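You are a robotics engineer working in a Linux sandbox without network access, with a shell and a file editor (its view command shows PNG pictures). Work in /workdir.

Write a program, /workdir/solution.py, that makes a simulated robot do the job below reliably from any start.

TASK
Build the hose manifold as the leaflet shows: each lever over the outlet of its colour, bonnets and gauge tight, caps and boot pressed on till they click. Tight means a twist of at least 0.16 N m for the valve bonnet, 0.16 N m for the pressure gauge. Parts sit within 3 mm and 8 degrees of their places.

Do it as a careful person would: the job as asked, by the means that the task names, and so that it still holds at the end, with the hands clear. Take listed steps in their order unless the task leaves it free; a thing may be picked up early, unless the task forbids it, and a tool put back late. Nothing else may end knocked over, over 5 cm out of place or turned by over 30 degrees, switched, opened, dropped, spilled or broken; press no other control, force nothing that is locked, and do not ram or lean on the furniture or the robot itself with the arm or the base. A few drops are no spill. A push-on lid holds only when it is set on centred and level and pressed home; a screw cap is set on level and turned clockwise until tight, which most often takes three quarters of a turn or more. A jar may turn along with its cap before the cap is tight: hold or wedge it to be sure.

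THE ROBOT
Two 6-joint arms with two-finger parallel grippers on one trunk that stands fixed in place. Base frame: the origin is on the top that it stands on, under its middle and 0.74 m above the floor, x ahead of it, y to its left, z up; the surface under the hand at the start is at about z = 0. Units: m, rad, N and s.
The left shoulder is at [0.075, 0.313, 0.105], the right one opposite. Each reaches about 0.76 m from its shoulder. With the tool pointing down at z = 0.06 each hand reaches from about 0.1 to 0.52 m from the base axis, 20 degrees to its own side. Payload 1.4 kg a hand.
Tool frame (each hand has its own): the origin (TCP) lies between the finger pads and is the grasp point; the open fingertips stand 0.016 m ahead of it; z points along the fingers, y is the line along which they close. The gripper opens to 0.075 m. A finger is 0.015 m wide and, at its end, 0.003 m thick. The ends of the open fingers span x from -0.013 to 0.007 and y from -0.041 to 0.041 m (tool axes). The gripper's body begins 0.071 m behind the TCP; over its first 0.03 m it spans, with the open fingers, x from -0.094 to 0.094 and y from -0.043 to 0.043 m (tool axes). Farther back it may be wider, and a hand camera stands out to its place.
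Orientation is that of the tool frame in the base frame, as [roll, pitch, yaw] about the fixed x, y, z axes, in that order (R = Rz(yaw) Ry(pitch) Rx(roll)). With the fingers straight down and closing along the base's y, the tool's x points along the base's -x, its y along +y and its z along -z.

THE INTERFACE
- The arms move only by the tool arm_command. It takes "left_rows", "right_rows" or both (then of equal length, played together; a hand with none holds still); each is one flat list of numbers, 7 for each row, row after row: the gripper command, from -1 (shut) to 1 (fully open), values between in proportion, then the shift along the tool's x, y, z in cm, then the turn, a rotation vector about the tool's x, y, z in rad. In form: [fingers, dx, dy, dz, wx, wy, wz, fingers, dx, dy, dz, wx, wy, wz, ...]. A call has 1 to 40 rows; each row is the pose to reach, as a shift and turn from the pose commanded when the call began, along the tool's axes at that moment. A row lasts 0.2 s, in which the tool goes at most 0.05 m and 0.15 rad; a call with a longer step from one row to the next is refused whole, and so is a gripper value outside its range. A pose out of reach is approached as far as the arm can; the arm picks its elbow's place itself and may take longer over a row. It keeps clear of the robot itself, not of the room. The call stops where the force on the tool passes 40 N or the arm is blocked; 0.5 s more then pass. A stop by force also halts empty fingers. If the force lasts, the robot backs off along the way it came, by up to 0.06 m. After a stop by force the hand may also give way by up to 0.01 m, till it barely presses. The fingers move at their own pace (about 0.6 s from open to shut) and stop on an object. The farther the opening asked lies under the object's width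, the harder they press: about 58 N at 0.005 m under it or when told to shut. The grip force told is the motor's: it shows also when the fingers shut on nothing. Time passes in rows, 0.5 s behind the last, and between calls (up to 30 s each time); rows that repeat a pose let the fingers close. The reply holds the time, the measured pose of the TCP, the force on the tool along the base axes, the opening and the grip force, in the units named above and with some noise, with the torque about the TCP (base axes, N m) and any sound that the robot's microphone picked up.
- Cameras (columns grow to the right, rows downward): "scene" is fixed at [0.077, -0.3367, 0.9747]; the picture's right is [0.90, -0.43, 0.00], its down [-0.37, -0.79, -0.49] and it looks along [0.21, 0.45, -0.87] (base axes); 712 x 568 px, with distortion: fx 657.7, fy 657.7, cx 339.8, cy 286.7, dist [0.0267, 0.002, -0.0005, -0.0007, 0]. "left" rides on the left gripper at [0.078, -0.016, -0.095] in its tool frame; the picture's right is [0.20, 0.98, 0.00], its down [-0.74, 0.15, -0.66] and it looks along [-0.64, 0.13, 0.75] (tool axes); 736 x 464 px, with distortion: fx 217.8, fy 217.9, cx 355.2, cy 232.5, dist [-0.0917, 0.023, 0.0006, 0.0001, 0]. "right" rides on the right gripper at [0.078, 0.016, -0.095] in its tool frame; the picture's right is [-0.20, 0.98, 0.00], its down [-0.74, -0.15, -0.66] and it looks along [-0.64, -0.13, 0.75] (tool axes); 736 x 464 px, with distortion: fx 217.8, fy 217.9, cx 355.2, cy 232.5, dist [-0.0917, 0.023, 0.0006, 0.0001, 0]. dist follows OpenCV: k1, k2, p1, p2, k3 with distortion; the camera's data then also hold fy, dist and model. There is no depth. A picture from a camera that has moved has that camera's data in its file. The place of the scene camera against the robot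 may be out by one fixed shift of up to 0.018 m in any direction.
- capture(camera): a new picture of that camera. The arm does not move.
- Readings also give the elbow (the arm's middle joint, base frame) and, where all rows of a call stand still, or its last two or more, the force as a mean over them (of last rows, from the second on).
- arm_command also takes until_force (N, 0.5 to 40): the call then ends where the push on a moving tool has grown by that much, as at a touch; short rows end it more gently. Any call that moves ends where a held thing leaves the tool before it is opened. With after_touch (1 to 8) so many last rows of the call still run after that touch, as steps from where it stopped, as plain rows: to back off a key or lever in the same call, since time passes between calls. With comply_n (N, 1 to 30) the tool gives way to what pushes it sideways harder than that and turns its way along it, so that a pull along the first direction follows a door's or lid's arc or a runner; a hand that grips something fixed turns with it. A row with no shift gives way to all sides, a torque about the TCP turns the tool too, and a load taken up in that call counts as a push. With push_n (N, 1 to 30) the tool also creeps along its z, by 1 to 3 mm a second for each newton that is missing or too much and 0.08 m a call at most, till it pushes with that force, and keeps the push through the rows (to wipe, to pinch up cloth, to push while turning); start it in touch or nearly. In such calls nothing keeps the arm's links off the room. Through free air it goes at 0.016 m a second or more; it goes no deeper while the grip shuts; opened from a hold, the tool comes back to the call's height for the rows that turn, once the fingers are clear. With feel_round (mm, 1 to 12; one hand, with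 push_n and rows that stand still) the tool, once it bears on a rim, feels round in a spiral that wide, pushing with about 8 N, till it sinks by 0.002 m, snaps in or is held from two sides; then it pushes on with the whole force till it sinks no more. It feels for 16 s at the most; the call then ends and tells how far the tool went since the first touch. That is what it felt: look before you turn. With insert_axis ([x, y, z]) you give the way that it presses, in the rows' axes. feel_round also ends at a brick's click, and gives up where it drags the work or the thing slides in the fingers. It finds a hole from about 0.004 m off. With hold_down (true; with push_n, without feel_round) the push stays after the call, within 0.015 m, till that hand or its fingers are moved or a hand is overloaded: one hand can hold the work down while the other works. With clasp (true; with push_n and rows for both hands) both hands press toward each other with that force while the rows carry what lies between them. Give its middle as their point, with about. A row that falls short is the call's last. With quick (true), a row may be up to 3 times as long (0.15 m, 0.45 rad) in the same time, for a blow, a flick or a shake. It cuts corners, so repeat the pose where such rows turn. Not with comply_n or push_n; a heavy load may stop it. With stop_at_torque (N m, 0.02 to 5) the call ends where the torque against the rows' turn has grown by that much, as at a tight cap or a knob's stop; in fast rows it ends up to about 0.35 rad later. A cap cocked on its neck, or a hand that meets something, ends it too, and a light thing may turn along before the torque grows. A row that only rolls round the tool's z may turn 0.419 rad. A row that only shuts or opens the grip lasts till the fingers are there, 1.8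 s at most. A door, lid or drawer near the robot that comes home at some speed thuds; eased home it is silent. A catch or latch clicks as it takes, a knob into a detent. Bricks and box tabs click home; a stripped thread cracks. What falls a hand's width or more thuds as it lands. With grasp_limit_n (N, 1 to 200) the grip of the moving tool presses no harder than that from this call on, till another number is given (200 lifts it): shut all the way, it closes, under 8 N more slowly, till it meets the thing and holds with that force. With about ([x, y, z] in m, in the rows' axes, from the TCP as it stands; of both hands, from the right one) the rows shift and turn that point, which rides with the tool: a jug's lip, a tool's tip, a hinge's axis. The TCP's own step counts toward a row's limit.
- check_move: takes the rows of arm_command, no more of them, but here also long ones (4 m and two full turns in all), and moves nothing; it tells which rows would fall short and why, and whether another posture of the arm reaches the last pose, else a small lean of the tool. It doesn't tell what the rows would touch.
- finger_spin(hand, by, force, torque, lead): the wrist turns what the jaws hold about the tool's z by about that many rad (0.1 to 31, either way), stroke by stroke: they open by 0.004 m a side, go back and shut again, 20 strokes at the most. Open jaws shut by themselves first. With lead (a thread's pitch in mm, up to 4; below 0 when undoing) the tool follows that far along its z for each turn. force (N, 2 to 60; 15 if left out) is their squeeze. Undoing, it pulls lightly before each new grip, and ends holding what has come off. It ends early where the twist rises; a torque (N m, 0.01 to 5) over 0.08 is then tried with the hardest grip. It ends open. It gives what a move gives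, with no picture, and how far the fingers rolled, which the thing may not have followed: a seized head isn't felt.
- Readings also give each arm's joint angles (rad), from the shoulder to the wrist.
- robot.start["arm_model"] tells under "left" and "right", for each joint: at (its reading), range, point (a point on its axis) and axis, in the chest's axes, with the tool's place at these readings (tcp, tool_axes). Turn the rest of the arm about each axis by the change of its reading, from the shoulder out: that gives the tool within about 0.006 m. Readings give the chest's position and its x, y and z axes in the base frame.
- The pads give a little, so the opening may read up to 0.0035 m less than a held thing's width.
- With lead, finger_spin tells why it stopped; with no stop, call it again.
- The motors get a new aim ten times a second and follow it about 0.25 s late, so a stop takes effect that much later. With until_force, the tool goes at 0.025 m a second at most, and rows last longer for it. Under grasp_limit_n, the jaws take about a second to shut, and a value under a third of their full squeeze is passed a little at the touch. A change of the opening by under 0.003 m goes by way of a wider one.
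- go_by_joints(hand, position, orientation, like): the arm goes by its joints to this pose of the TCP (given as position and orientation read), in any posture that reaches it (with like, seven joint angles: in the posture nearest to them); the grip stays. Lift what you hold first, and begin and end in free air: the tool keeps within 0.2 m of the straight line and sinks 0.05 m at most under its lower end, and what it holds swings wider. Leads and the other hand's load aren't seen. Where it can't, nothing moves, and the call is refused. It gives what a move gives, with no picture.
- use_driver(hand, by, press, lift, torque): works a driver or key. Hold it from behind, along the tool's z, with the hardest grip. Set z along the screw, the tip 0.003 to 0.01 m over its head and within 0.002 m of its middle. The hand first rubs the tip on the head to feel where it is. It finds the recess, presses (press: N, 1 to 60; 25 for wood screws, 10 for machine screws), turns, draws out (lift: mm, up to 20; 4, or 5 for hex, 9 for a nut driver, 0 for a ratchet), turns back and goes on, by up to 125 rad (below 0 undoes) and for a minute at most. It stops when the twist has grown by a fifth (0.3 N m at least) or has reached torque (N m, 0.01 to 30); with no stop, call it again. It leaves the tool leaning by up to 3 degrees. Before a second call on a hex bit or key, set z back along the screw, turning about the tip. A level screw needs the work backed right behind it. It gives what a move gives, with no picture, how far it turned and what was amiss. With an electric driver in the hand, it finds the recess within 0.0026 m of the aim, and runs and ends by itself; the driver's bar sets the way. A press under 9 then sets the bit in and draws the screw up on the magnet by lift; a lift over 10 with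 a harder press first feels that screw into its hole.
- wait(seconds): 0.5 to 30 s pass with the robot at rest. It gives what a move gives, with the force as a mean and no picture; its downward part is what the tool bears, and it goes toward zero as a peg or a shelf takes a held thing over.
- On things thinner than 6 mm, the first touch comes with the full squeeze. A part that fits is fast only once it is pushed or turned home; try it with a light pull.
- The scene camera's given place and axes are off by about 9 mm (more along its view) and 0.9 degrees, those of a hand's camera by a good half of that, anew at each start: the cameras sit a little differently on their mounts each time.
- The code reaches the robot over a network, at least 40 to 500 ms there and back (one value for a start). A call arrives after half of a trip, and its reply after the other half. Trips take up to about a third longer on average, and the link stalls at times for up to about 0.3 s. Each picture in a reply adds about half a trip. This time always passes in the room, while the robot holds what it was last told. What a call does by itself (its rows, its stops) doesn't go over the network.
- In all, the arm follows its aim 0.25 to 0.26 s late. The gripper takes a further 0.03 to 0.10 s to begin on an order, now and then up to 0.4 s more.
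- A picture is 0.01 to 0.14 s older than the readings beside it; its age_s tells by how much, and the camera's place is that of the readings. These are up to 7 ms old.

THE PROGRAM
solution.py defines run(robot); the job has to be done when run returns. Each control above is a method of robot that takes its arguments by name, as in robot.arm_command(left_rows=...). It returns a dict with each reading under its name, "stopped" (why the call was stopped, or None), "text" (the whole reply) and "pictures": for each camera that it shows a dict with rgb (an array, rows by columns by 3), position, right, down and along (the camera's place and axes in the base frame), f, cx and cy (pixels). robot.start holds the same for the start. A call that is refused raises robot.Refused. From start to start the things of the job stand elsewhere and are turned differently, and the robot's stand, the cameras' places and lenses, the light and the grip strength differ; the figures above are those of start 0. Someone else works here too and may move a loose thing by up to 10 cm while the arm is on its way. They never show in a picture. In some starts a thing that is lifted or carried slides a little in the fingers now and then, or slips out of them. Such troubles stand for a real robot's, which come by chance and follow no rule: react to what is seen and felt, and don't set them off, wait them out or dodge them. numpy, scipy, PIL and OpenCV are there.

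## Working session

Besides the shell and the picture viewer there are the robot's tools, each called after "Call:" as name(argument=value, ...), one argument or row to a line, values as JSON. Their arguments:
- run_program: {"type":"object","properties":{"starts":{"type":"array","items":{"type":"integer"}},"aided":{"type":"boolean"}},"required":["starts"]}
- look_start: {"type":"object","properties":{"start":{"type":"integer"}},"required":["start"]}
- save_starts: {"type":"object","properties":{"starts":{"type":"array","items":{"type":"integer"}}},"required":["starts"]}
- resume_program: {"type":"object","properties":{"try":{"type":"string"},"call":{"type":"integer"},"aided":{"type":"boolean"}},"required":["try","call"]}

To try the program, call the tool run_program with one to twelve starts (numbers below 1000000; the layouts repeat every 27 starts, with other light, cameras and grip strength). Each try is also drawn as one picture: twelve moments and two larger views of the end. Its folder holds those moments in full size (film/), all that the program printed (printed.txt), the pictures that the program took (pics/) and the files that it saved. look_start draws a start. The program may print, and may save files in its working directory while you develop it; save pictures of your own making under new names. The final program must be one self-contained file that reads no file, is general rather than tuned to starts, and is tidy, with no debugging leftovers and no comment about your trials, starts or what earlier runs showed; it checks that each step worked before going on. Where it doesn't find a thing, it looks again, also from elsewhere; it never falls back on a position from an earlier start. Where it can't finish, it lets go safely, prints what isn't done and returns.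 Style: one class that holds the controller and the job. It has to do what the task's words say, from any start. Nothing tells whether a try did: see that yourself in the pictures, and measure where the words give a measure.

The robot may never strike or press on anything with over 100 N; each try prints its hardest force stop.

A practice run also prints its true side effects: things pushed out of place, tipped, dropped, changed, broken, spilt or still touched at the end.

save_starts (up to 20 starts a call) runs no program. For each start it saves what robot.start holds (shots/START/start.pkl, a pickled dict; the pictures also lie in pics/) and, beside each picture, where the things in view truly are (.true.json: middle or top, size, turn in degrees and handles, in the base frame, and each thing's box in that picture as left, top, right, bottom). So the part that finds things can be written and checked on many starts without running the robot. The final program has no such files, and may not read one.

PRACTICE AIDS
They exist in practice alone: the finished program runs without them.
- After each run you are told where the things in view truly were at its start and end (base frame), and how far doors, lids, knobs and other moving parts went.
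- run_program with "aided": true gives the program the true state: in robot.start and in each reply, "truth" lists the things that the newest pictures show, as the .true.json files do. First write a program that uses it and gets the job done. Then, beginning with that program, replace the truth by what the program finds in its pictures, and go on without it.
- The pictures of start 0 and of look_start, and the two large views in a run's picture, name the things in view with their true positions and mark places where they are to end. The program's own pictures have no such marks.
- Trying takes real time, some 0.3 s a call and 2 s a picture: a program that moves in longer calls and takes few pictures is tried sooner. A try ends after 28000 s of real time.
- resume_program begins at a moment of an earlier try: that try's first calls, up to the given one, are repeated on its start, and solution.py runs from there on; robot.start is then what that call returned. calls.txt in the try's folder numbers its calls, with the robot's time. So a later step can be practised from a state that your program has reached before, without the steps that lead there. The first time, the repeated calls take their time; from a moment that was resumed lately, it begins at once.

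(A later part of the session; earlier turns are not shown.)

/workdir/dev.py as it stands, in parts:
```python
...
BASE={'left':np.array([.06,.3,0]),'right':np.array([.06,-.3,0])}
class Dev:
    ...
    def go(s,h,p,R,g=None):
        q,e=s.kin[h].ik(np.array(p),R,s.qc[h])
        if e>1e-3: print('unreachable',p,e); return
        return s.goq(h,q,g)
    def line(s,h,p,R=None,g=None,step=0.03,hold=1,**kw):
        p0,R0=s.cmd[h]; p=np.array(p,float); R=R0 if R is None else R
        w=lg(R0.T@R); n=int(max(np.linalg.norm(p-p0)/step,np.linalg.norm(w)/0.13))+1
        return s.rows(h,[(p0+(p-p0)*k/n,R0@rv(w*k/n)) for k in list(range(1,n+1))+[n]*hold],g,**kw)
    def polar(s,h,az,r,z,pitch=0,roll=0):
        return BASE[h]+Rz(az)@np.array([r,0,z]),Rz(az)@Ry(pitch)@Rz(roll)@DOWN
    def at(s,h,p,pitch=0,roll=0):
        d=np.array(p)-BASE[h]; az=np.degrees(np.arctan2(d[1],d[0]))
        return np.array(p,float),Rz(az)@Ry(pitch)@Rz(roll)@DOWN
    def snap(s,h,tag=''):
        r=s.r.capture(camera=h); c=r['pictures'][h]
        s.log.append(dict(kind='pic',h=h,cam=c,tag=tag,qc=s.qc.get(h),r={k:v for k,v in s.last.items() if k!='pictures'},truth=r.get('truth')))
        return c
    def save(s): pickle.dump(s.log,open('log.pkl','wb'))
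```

Call:
run_program(
  starts=[0],
)

```text
start 0: the program ran to its end; ended at 148 s after 121 calls; force stops 0; side effects: none; picture: runs/004_start0/film.png
truly, at the start (base frame, m): manifold body middle [0.476, 0.174, 0.04], turned -87.0 degrees; valve plug middle [0.176, 0.573, 0.052], turned 69.0 degrees; gland ring middle [0.437, 0.579, 0.007], turned 124.0 degrees; spacer collar middle [0.436, -0.189, 0.005], turned -149.0 degrees; valve lever middle [0.222, -0.122, 0.008], turned -69.0 degrees; valve plug middle [0.251, 0.652, 0.052], turned -1.0 degrees; gland ring middle [0.318, 0.483, 0.007], turned 70.0 degrees; spacer collar middle [0.248, -0.268, 0.005], turned -165.0 degrees; valve lever middle [0.521, -0.196, 0.008], turned 142.0 degrees; valve plug middle [0.598, 0.52, 0.052], turned -126.0 degrees; gland ring middle [0.548, 0.399, 0.007], turned 88.0 degrees; spacer collar middle [0.222, -0.209, 0.005], turned 43.0 degrees; valve lever middle [0.358, -0.106, 0.008], turned 10.0 degrees; valve bonnet middle [0.24, 0.378, 0.011], turned 92.0 degrees; stem cap middle [0.226, 0.185, 0.007], turned -16.0 degrees; valve bonnet middle [0.474, 0.449, 0.011], turned 129.0 degrees
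truly, at the end (base frame, m): manifold body middle [0.476, 0.174, 0.04], turned -87.0 degrees; valve plug middle [0.176, 0.573, 0.052], turned 69.0 degrees; spacer collar middle [0.436, -0.189, 0.005], turned -149.0 degrees; valve lever middle [0.222, -0.122, 0.008], turned -69.0 degrees; valve plug middle [0.251, 0.652, 0.052], turned -1.0 degrees; gland ring middle [0.318, 0.483, 0.007], turned 70.0 degrees; spacer collar middle [0.248, -0.268, 0.005], turned -165.0 degrees; valve lever middle [0.521, -0.196, 0.008], turned 142.0 degrees; valve plug middle [0.598, 0.52, 0.052], turned -126.0 degrees; gland ring middle [0.548, 0.399, 0.007], turned 88.0 degrees; spacer collar middle [0.222, -0.209, 0.005], turned 43.0 degrees; valve lever middle [0.358, -0.106, 0.008], turned 10.0 degrees; valve bonnet middle [0.24, 0.378, 0.011], turned 92.0 degrees; stem cap middle [0.226, 0.185, 0.007], turned -16.0 degrees; valve bonnet middle [0.474, 0.449, 0.011], turned 129.0 degrees; stem cap middle [0.194, 0.034, 0.007], turned -19.0 degrees
22  4.5426 -8.7253 -4.4336] [-1.1, 1.9, -1.1]
1 0 [-2.1125  1.766  -2.5972] [-0.2  0.9 -0.2] [ -7.2297   3.6366   7.8576   3.9788  -8.7252 -10.2476] [-0.6, 1.8, -1.7]
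1 -2 [-2.4125  0.366  -2.1972] [-0.2  0.9 -0.2] [ -8.0192   0.9091  11.1661   3.3978  -8.7252 -13.0371] [-2.2, 1.8, -1.4]
1 -4 [-2.7125 -1.434  -1.5972] [-0.2  0.8 -0.2] [ -9.784   -1.8639  11.5378   2.7991  -8.7252 -11.8019] [-4.1, 2.7, -3.4]
1 -2 [-2.4125 -1.434  -1.3972] [-0.2  0.8 -0.1] [-4.0192  0.9091  6.1661  3.3977 -8.7252 -6.0371] [-4.2, 1.7, -1.6]
1 0 [-1.8125 -0.534  -1.4972] [-0.2  0.8  0.1] [-2.2297  3.6365  4.8577  1.9788 -8.7252 -0.2476] [0.3, 0.1, 0.0]
2 1 [-1.9125 -0.434  -1.4972] [-0.2  0.8  0.1] [-2.2297  1.2104  9.3629 -0.1003 -8.7252 -0.2476] [1.5, 0.1, -0.1]
2 2 [-2.1125 -0.834  -1.3972] [-0.2  0.8  0. ] [-0.2297  2.7675 11.8904 -4.1848 -8.7252 -0.2476] [-0.5, 0.9, -2.1]
2 3 [-2.1125 -0.434  -1.2972] [-0.2  0.8  0. ] [-2.2297  2.3077 16.4405 -6.2751 -8.7252 -0.2476] [-2.6, 1.4, -2.2]
2 4 [-2.0125 -0.334  -0.3972] [-0.2  0.8  0. ] [-2.2297  1.831  18.0133 -9.3712 -8.7252 -0.2476] [-3.2, 0.4, -3.9]
2 6 [-1.4125 -0.534   2.3028] [-0.3  0.5  0. ] [-2.2297  0.8264 16.2283 -8.5816 -8.7252 -0.2476] [-4.2, 1.6, -3.5]
2 8 [-1.6125 -0.434   3.9028] [-0.3  0.5  0.1] [ -2.2297  -0.247   18.5366 -11.8165  -8.7252  -0.2476] [-5.1, 1.1, -3.9]
2 7 [-1.6125 -0.434   4.0028] [-0.3  0.5  0.1] [-2.2297  0.2983 12.8708 -5.696  -8.7252 -0.2476] [-2.4, 0.2, -2.7]
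2 6 [-1.4125 -0.434   4.0028] [-0.4  0.4  0.1] [-2.2297  0.8263  8.2284 -3.5817 -8.7252 -0.2476] [-0.8, 0.1, -2.3]
2 5 [-1.3125 -0.734   3.9028] [-0.4  0.4 -0. ] [-2.2297  1.3371  3.6094  0.5265 -8.7252 -0.2476] [-1.0, 1.1, -0.9]
2 4 [-1.3125 -0.734   3.9028] [-0.4  0.4 -0. ] [-2.2297  1.8308 -0.9864  3.6286 -8.7252 -0.2476] [-0.3, 0.0, 0.7]
2 2 [-0.9125 -1.234   3.9028] [-0.4  0.3 -0. ] [-0.2262  2.777  -9.0941  9.7869 -8.7222 -0.2591] [1.1, -0.4, 2.0]
2 0 [-0.2125 -0.934   2.5028] [-0.4  0.3  0. ] [ -2.2243   3.6616 -12.1511  10.9668  -8.7197  -0.253 ] [2.8, -0.7, 3.6]
2 -2 [ 0.0875 -1.534   1.2028] [-0.5  0.1  0. ] [ -0.2297   4.4389 -18.0866  14.1207  -8.7252  -0.2476] [2.4, -1.0, 3.2]
2 -4 [-0.1125 -1.634  -1.0972] [-0.5  0.2  0. ] [ -0.2297   5.1749 -16.9434  13.2415  -8.7252  -0.2476] [2.7, -1.0, 3.1]
2 -2 [ 0.1875 -1.834  -1.1972] [-0.5  0.2 -0.1] [-0.228   4.4407 -8.0728  3.1035 -8.7231 -0.2435] [1.9, -1.2, 2.6]
2 0 [-0.1125 -1.734  -1.0972] [-0.5  0.2 -0.1] [-0.2269  3.6464  0.8634 -3.0346 -8.7227 -0.2512] [-0.9, 1.3, -0.4]
```

```bash
cd /workdir; head -27 runs/004_start0/printed.txt | cut -c1-150; cat > mont.py <<'E'
import cv2,numpy as np,pickle,sys
def pics(run): return [e for e in pickle.load(open(f'runs/{run}/log.pkl','rb')) if e['kind']=='pic']
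def mont(ims,out,cols=2,labels=None,scale=1):
    ims=[cv2.resize(np.ascontiguousarray(i[...,::-1]),None,fx=scale,fy=scale,interpolation=cv2.INTER_CUBIC if scale>1 else cv2.INTER_AREA) for i in ims]
    H=max(i.shape[0] for i in ims);W=max(i.shape[1] for i in ims)
    ims=[cv2.copyMakeBorder(i,0,H-i.shape[0],0,W-i.shape[1],0) for i in ims]
    for k,i in enumerate(ims): cv2.putText(i,str(labels[k] if labels else k),(4,16),0,0.55,(0,255,255),1 if W<400 else 2)
    ims+=[ims[0]*0]*(-len(ims)%cols)
    cv2.imwrite(out,np.vstack([np.hstack(ims[k:k+cols]) for k in range(0,len(ims),cols)]))
E
python3 -c "
from mont import *
P=pics('004_start0'); k=[1,4,7,12,19,24]
mont([P[i]['cam']['rgb'] for i in k],'v/a.png',2,k)
print(len(P),[len(p['truth'] or []) for p in P])"
```

```text
0 1 [-1.5125 -1.834  -0.7972] [-0.6 -0.   0.1] [  2.8239 -11.0801  14.368   -7.8148 -10.7252   3.8061] [-6.4, 2.2, -3.8]
0 2 [-0.4125 -1.934   0.0028] [-0.7 -0.1  0.1] [  1.8715 -10.8034  11.9006  -6.6242 -10.7252   4.8536] [-6.3, 2.4, -4.4]
0 3 [-0.5125 -1.834   0.0028] [-0.6 -0.1  0.1] [  2.9131 -14.5331  16.4556  -7.4494  -8.7252   5.8952] [-7.0, 1.7, -3.4]
0 4 [ 1.4875 -2.334   0.4028] [-0.6 -0.1  0.2] [  3.9486 -11.2697  11.0334  -4.2906  -8.7252   6.9307] [-7.2, 1.8, -3.7]
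0 6 [ 2.1875 -2.134   0.7028] [-0.6 -0.1  0.2] [  6.002  -15.7634  15.2575  -5.021   -8.7252   7.9841] [-6.2, 2.0, -3.4]
0 8 [ 4.1875 -3.234   1.3028] [-0.6 -0.1  0.2] [  6.032  -14.2855  11.5749  -2.8163  -8.7252  10.0142] [-6.7, 1.6, -3.7]
0 7 [ 4.3875 -3.234   1.1028] [-0.6 -0.1  0.2] [ 5.0199 -8.521   5.9046 -1.9106 -8.7253  9.002 ] [-4.3, 1.4, -2.6]
0 6 [ 4.4875 -3.334   1.1028] [-0.6 -0.1  0.2] [ 4.002  -6.7636  1.2577 -1.0211 -8.7253  7.9841] [-1.8, 0.0, -1.8]
0 5 [ 4.4875 -3.234   1.2028] [-0.6 -0.1  0.2] [ 2.9782 -3.0132 -3.3659 -0.1478 -8.7253  6.9604] [-2.9, 0.2, -0.7]
0 4 [ 4.4875 -3.434   1.2028] [-0.6 -0.1  0.2] [ 3.9486  0.7302 -7.9665  0.7093 -8.7253  5.9307] [-0.6, -1.5, 0.1]
0 2 [ 4.3875 -3.434   1.2028] [-0.6 -0.1  0.2] [  1.8715   8.1966 -16.0994   2.3758  -8.7252   3.8536] [3.7, -1.4, 2.1]
0 0 [ 2.3875 -2.934  -0.5972] [-0.4  0.3  0.1] [  1.7703  15.6366 -16.1425   3.9789  -8.7253   2.7524] [5.4, -2.0, 3.3]
0 -2 [-0.5125 -2.334  -2.6972] [-0.2  0.8  0.1] [ -0.3555  20.0508 -13.0972   5.5194  -8.7252   0.6266] [5.9, -2.9, 2.9]
0 -4 [-3.2125 -1.534  -2.6972] [-0.1  1.   0. ] [-2.5061 18.44   -7.9649  4.9979 -8.7252 -1.524 ] [5.5, -1.9, 2.5]
0 -2 [-3.3125 -1.234  -2.6972] [-0.1  1.   0.1] [-0.3555 11.0507  0.9031  5.5192 -8.7252  0.6266] [1.8, -1.8, 0.8]
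0 0 [-3.2125 -1.134  -2.6972] [-0.1  1.   0.1] [ 1.7703  3.6365  9.8578  3.9787 -8.7253  2.7524] [-1.0, 0.2, -1.6]
1 1 [-2.9125 -0.234  -2.5972] [-0.2  1.   0.2] [ 2.6742  4.983   6.2272  4.2628 -8.7253  4.6563] [-0.6, -0.1, -0.7]
1 2 [-2.8125 -0.134  -2.5972] [-0.2  1.   0.2] [ 3.5843  6.3182  4.6123  4.5425 -8.7253  7.5664] [-0.7, 0.4, -0.8]
1 3 [-2.7125 -0.034  -2.5972] [-0.2  1.   0.2] [ 6.5004  7.6419  3.0131  2.8181 -8.7253 10.4825] [0.2, -1.1, 0.1]
1 4 [-2.5125  0.566  -2.2972] [-0.2  1.   0.2] [ 8.4226  8.9541  3.4295  3.0895 -8.7254 11.4047] [0.5, -1.8, 0.4]
1 6 [-2.2125  1.566  -2.4972] [-0.2  1.   0.2] [10.2849  9.5439  0.3093  5.6198 -8.7254 14.267 ] [1.8, -2.7, 0.2]
1 8 [-1.7125  3.566  -2.2972] [-0.2  1.   0.2] [ 9.171  12.0878 -2.7486  6.134  -8.7254 13.1531] [3.0, -1.4, 1.3]
1 7 [-1.7125  3.566  -2.2972] [-0.1  1.   0.1] [ 6.225  10.8216 -1.2274  5.8789 -8.7254  8.2071] [1.2, -2.3, 0.4]
1 6 [-1.7125  3.366  -2.2972] [-0.1  1.   0.1] [ 5.2849  9.5439  0.3093  5.6198 -8.7254  7.267 ] [0.1, -0.8, -0.5]
1 5 [-1.8125  3.166  -2.2972] [-0.1  1.   0.1] [ 2.3508  8.2547 -0.1384  5.3567 -8.7253  4.3329] [-0.3, -0.4, -1.2]
1 4 [-1.8125  2.466  -2.3972] [-0.2  0.9  0. ] [ 1.4226  6.954   1.4295  5.0895 -8.7253  1.4047] [0.5, -0.2, -1.3]
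1 2 [-2.0125  2.166  -2.5972] [-0.2  0.9 -0.1] [-3.4157  6.3182  4.6122  4.5426 -8.7253 -4.4336] [-1.1, 1.9, -1.1]
32 [0, 0, 0, 0, 0, 0, 0, 0, 0, 0, 0, 0, 0, 0, 0, 0, 0, 0, 0, 0, 0, 0, 0, 0, 0, 0, 0, 0, 0, 0, 0, 0]
```

View /workdir/v/a.png

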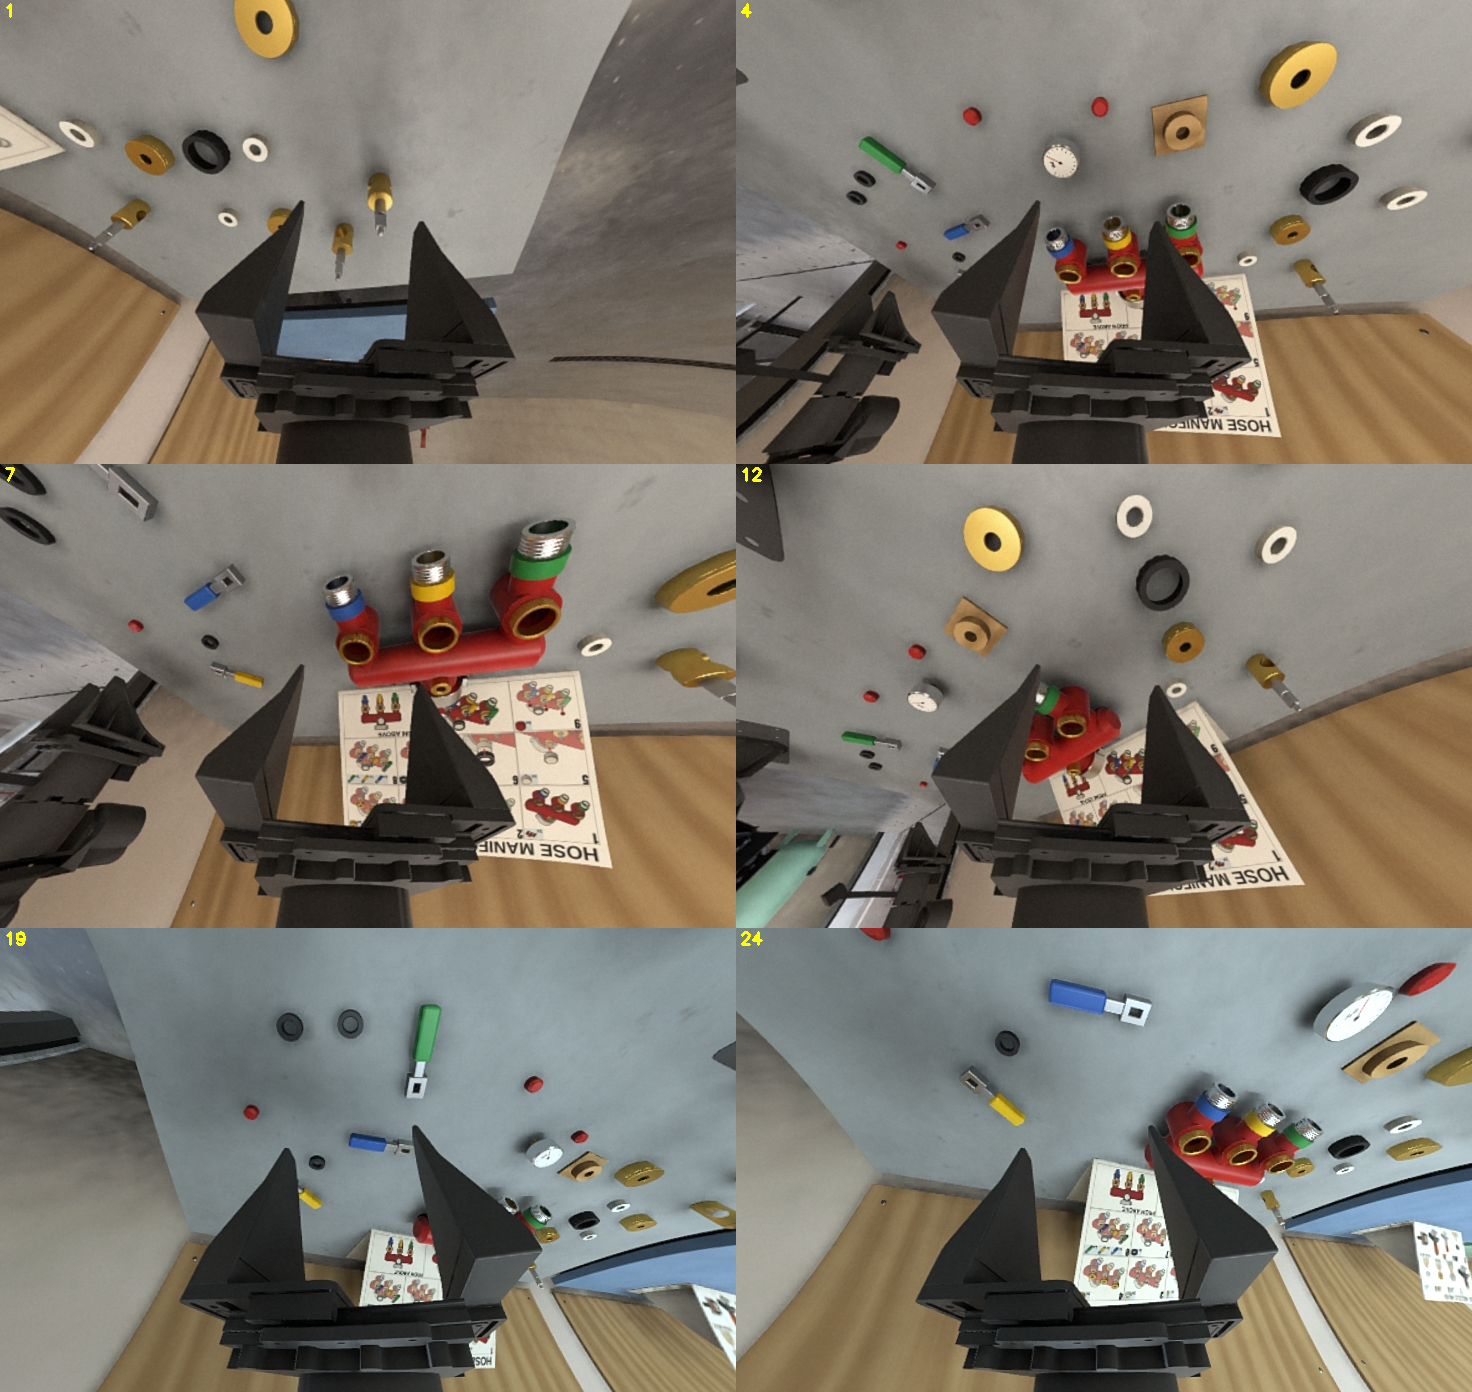

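```bash
cd /workdir; python3 -c "
from mont import *
ims=[];lab=[]
for i in range(1,31):
    s=pickle.load(open(f'shots/{i}/start.pkl','rb'))
    h='left' if i%2 else 'right'
    ims.append(s['pictures'][h]['rgb'][:330]);lab.append(i)
    if i<5: print([(s['pictures'][h]['cx'],s['pictures'][h]['cy'],s['pictures'][h]['f'],list(s['pictures'][h]['dist'])) for h in ('left','right')])
mont(ims[:28],'v/a.png',4,lab,0.5)"
```

```text
[(355.2, 232.5, 217.8, [np.float64(-0.0917), np.float64(0.023), np.float64(0.0006), np.float64(0.0001), np.float64(0.0)]), (355.2, 232.5, 217.8, [np.float64(-0.0917), np.float64(0.023), np.float64(0.0006), np.float64(0.0001), np.float64(0.0)])]
[(355.2, 232.5, 217.8, [np.float64(-0.0917), np.float64(0.023), np.float64(0.0006), np.float64(0.0001), np.float64(0.0)]), (355.2, 232.5, 217.8, [np.float64(-0.0917), np.float64(0.023), np.float64(0.0006), np.float64(0.0001), np.float64(0.0)])]
[(355.2, 232.5, 217.8, [np.float64(-0.0917), np.float64(0.023), np.float64(0.0006), np.float64(0.0001), np.float64(0.0)]), (355.2, 232.5, 217.8, [np.float64(-0.0917), np.float64(0.023), np.float64(0.0006), np.float64(0.0001), np.float64(0.0)])]
[(355.2, 232.5, 217.8, [np.float64(-0.0917), np.float64(0.023), np.float64(0.0006), np.float64(0.0001), np.float64(0.0)]), (355.2, 232.5, 217.8, [np.float64(-0.0917), np.float64(0.023), np.float64(0.0006), np.float64(0.0001), np.float64(0.0)])]
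```

View /workdir/v/a.png

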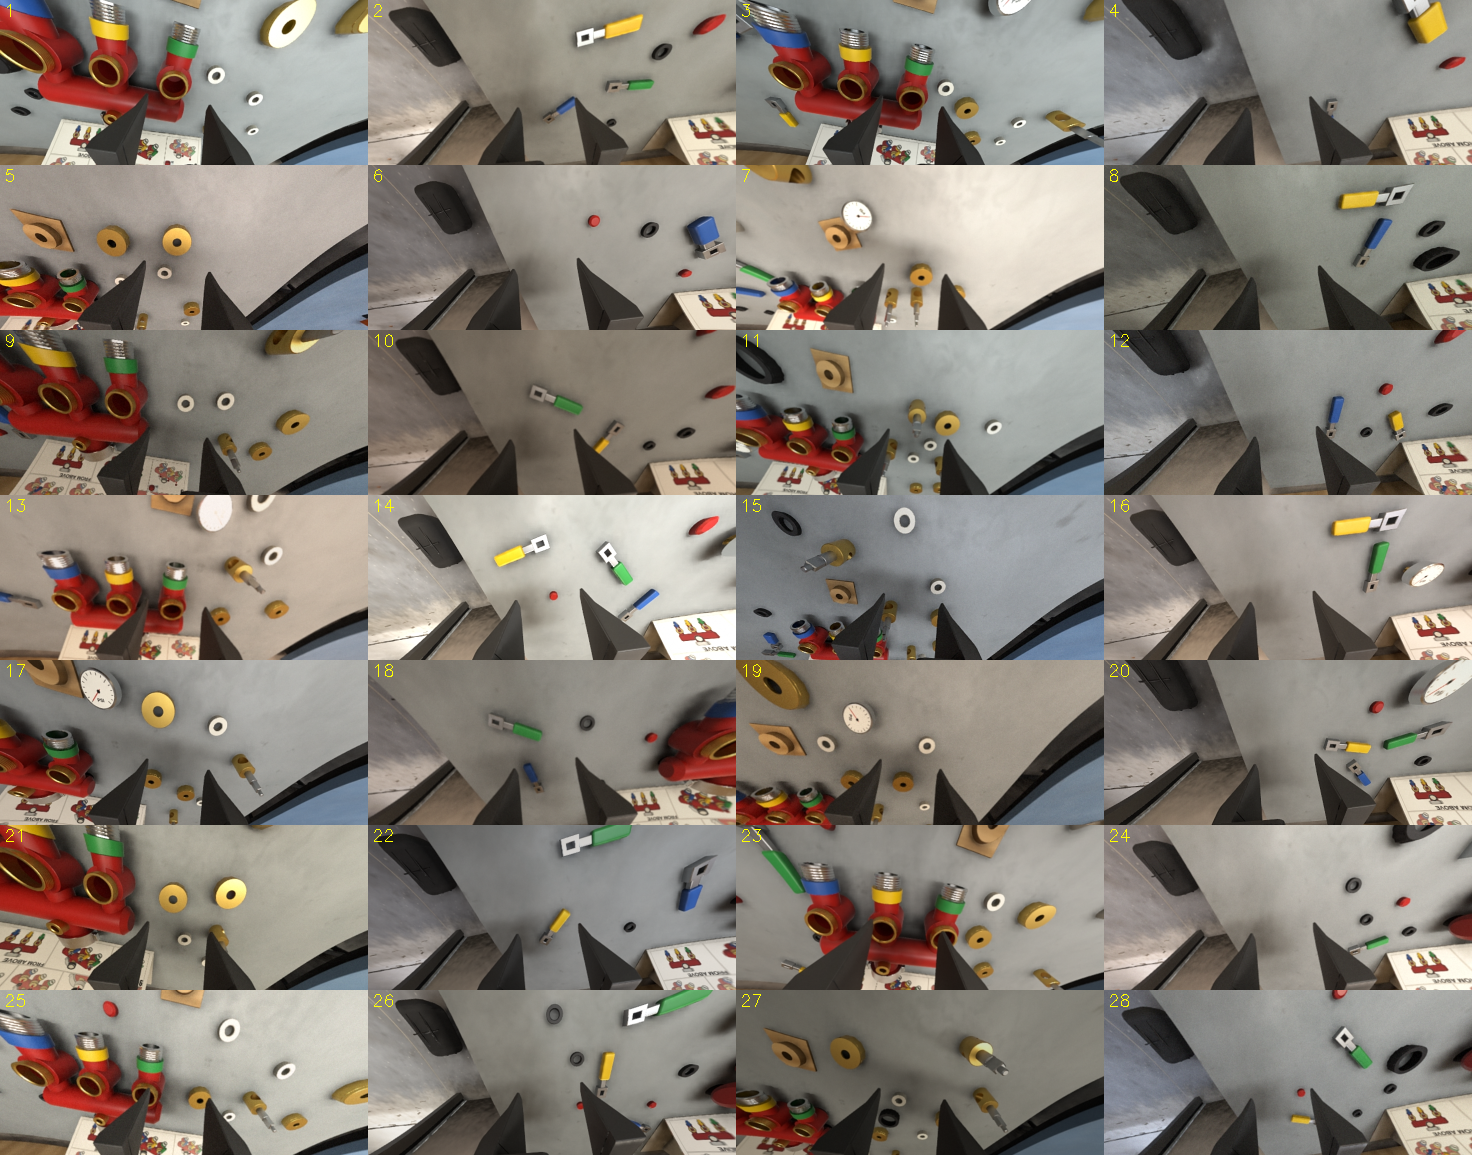

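```bash
cd /workdir; cat > solution.py <<'E'
import sys; sys.path.insert(0,'/workdir')
from dev import *
def run(robot):
    d=Dev(robot)
    try:
        h='left'
        def view(tag,x,y,list_):
            for back,z,pitch,roll in list_:
                v=np.array([x,y,0])-BASE[h]; v/=np.linalg.norm(v)
                p=np.array([x,y,z])-v*back
                if d.go(h,*d.at(h,p,pitch,roll)): d.snap(h,tag)
        def up():
            p=d.cmd[h][0].copy(); v=p-BASE[h]; az=np.degrees(np.arctan2(v[1],v[0]))
            d.line(h,*d.polar(h,az,min(0.33,max(0.22,np.hypot(*v[:2]))),0.17,-10))
        up()
        view('plug',0.176,0.573,[(-0.02,0.15,0,0),(0.0,0.125,0,0),(0.0,0.10,-20,0),(0.0,0.09,-40,0)]); up()
        view('ring',0.318,0.483,[(0,0.15,0,0),(0.0,0.06,0,0),(0.0,0.035,0,0),(-0.04,0.05,0,0)]); up()
        view('bonnet',0.24,0.378,[(0,0.15,0,0),(0.0,0.06,0,0),(0.0,0.04,0,0)]); up()
        view('boot',0.385,0.47,[(0,0.14,0,0),(0.0,0.07,0,0),(-0.04,0.06,0,0),(0,0.06,-25,0)]); up()
        view('stand',0.28,0.27,[(0,0.15,0,0),(0.0,0.06,0,0),(0,0.06,-15,0)]); up()
        view('gauge',0.262,0.125,[(0,0.15,0,0),(0.0,0.08,0,0),(-0.04,0.08,0,0),(-0.02,0.07,-25,0)]); up()
        view('body',0.45,0.174,[(0,0.14,-10,0),(-0.05,0.14,-15,0),(0.0,0.11,-10,0),(0.05,0.11,-35,0),(0,0.14,-10,50),(0,0.14,-10,-50),(0,0.14,-10,-90),(0,0.14,-10,0)])
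        view('body',0.45,0.26,[(0,0.12,-5,0),(0,0.12,-5,-70),(0,0.12,-5,0)])
        view('body',0.45,0.09,[(0,0.13,-15,0),(0,0.13,-15,70),(0,0.13,-15,0)])
        view('body',0.54,0.174,[(0,0.14,-25,0),(0,0.12,-20,0)]); up()
        view('cap',0.194,0.034,[(0,0.15,0,0),(0.0,0.04,0,0),(0,0.04,-25,0)]); up()
        d.go(h,*d.polar(h,20,0.25,0.17,-5))
        h='right'; up()
        view('lever',0.222,-0.122,[(0,0.15,0,0),(0.0,0.05,0,0),(-0.04,0.05,0,0),(0.0,0.05,0,50),(0.0,0.05,0,-50),(0.0,0.05,0,-90)]); up()
        view('lever',0.358,-0.106,[(0,0.13,0,0),(0.0,0.05,0,0),(0.0,0.05,-25,0)]); up()
        view('collar',0.436,-0.189,[(0,0.1,0,0),(0.0,0.035,0,0),(-0.04,0.04,0,0),(0.0,0.04,-25,0)]); up()
    finally: d.save()
E
```

```text
(no output)
```

Call:
run_program(
  starts=[0],
)

```text
start 0: the program ran to its end; ended at 138 s after 120 calls; force stops 0; side effects: none; picture: runs/005_start0/film.png
truly, at the start (base frame, m): manifold body middle [0.476, 0.174, 0.04], turned -87.0 degrees; valve plug middle [0.176, 0.573, 0.052], turned 69.0 degrees; gland ring middle [0.437, 0.579, 0.007], turned 124.0 degrees; spacer collar middle [0.436, -0.189, 0.005], turned -149.0 degrees; valve lever middle [0.222, -0.122, 0.008], turned -69.0 degrees; valve plug middle [0.251, 0.652, 0.052], turned -1.0 degrees; gland ring middle [0.318, 0.483, 0.007], turned 70.0 degrees; spacer collar middle [0.248, -0.268, 0.005], turned -165.0 degrees; valve lever middle [0.521, -0.196, 0.008], turned 142.0 degrees; valve plug middle [0.598, 0.52, 0.052], turned -126.0 degrees; gland ring middle [0.548, 0.399, 0.007], turned 88.0 degrees; spacer collar middle [0.222, -0.209, 0.005], turned 43.0 degrees; valve lever middle [0.358, -0.106, 0.008], turned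 10.0 degrees; valve bonnet middle [0.24, 0.378, 0.011], turned 92.0 degrees; stem cap middle [0.226, 0.185, 0.007], turned -16.0 degrees; valve bonnet middle [0.474, 0.449, 0.011], turned 129.0 degrees
truly, at the end (base frame, m): manifold body middle [0.476, 0.174, 0.04], turned -87.0 degrees; valve plug middle [0.176, 0.573, 0.052], turned 69.0 degrees; gland ring middle [0.437, 0.579, 0.007], turned 124.0 degrees; spacer collar middle [0.436, -0.189, 0.005], turned -149.0 degrees; valve lever middle [0.222, -0.122, 0.008], turned -69.0 degrees; valve plug middle [0.251, 0.652, 0.052], turned -1.0 degrees; gland ring middle [0.318, 0.483, 0.007], turned 70.0 degrees; spacer collar middle [0.248, -0.268, 0.005], turned -165.0 degrees; valve lever middle [0.521, -0.196, 0.008], turned 142.0 degrees; valve plug middle [0.598, 0.52, 0.052], turned -126.0 degrees; gland ring middle [0.548, 0.399, 0.007], turned 88.0 degrees; valve lever middle [0.358, -0.106, 0.008], turned 10.0 degrees; valve bonnet middle [0.24, 0.378, 0.011], turned 92.0 degrees; stem cap middle [0.226, 0.185, 0.007], turned -16.0 degrees; valve bonnet middle [0.474, 0.449, 0.011], turned 129.0 degrees; stem cap middle [0.194, 0.034, 0.007], turned -19.0 degrees
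unreachable [0.385 0.47  0.14 ] 0.003445829943963383
```

```bash
cd /workdir; python3 -c "
from mont import *
P=pics('005_start0'); print([(i,p['tag']) for i,p in enumerate(P)])
k=[1,2,3,6,7,10,12,14,16,19,20,21]
mont([P[i]['cam']['rgb'][80:330,240:480] for i in k],'v/a.png',4,k,1.6)
"
```

```text
[(0, 'plug'), (1, 'plug'), (2, 'plug'), (3, 'plug'), (4, 'ring'), (5, 'ring'), (6, 'ring'), (7, 'ring'), (8, 'bonnet'), (9, 'bonnet'), (10, 'bonnet'), (11, 'boot'), (12, 'boot'), (13, 'boot'), (14, 'stand'), (15, 'stand'), (16, 'stand'), (17, 'gauge'), (18, 'gauge'), (19, 'gauge'), (20, 'gauge'), (21, 'body'), (22, 'body'), (23, 'body'), (24, 'body'), (25, 'body'), (26, 'body'), (27, 'body'), (28, 'body'), (29, 'body'), (30, 'body'), (31, 'body'), (32, 'body'), (33, 'body'), (34, 'body'), (35, 'body'), (36, 'body'), (37, 'cap'), (38, 'cap'), (39, 'cap'), (40, 'lever'), (41, 'lever'), (42, 'lever'), (43, 'lever'), (44, 'lever'), (45, 'lever'), (46, 'lever'), (47, 'lever'), (48, 'lever'), (49, 'collar'), (50, 'collar'), (51, 'collar'), (52, 'collar')]
```

View /workdir/v/a.png

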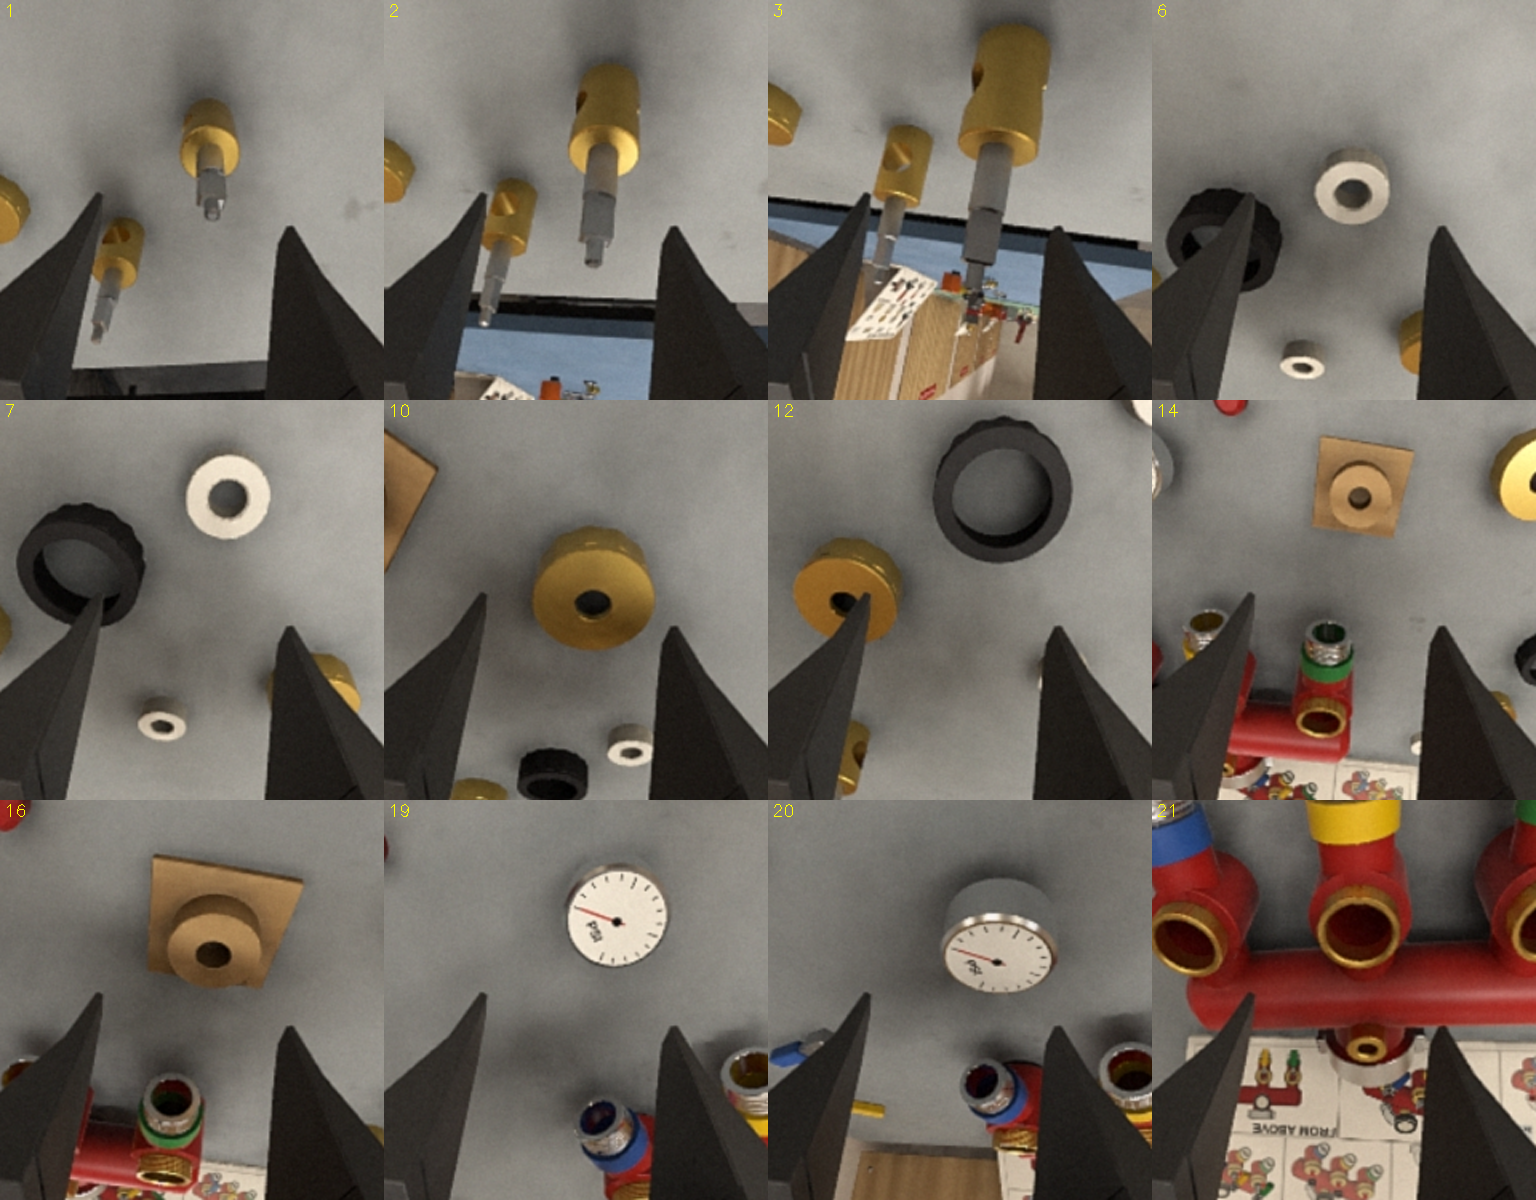

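```bash
cd /workdir; python3 -c "
from mont import *
P=pics('005_start0')
k=[38,41,42,44,47,48,50,51]
mont([P[i]['cam']['rgb'][60:260,250:490] for i in k],'v/a.png',4,k,1.6)
k=[22,24,27,29]
mont([P[i]['cam']['rgb'][:380] for i in k],'v/b.png',2,k,1)
"
```

```text
(no output)
```

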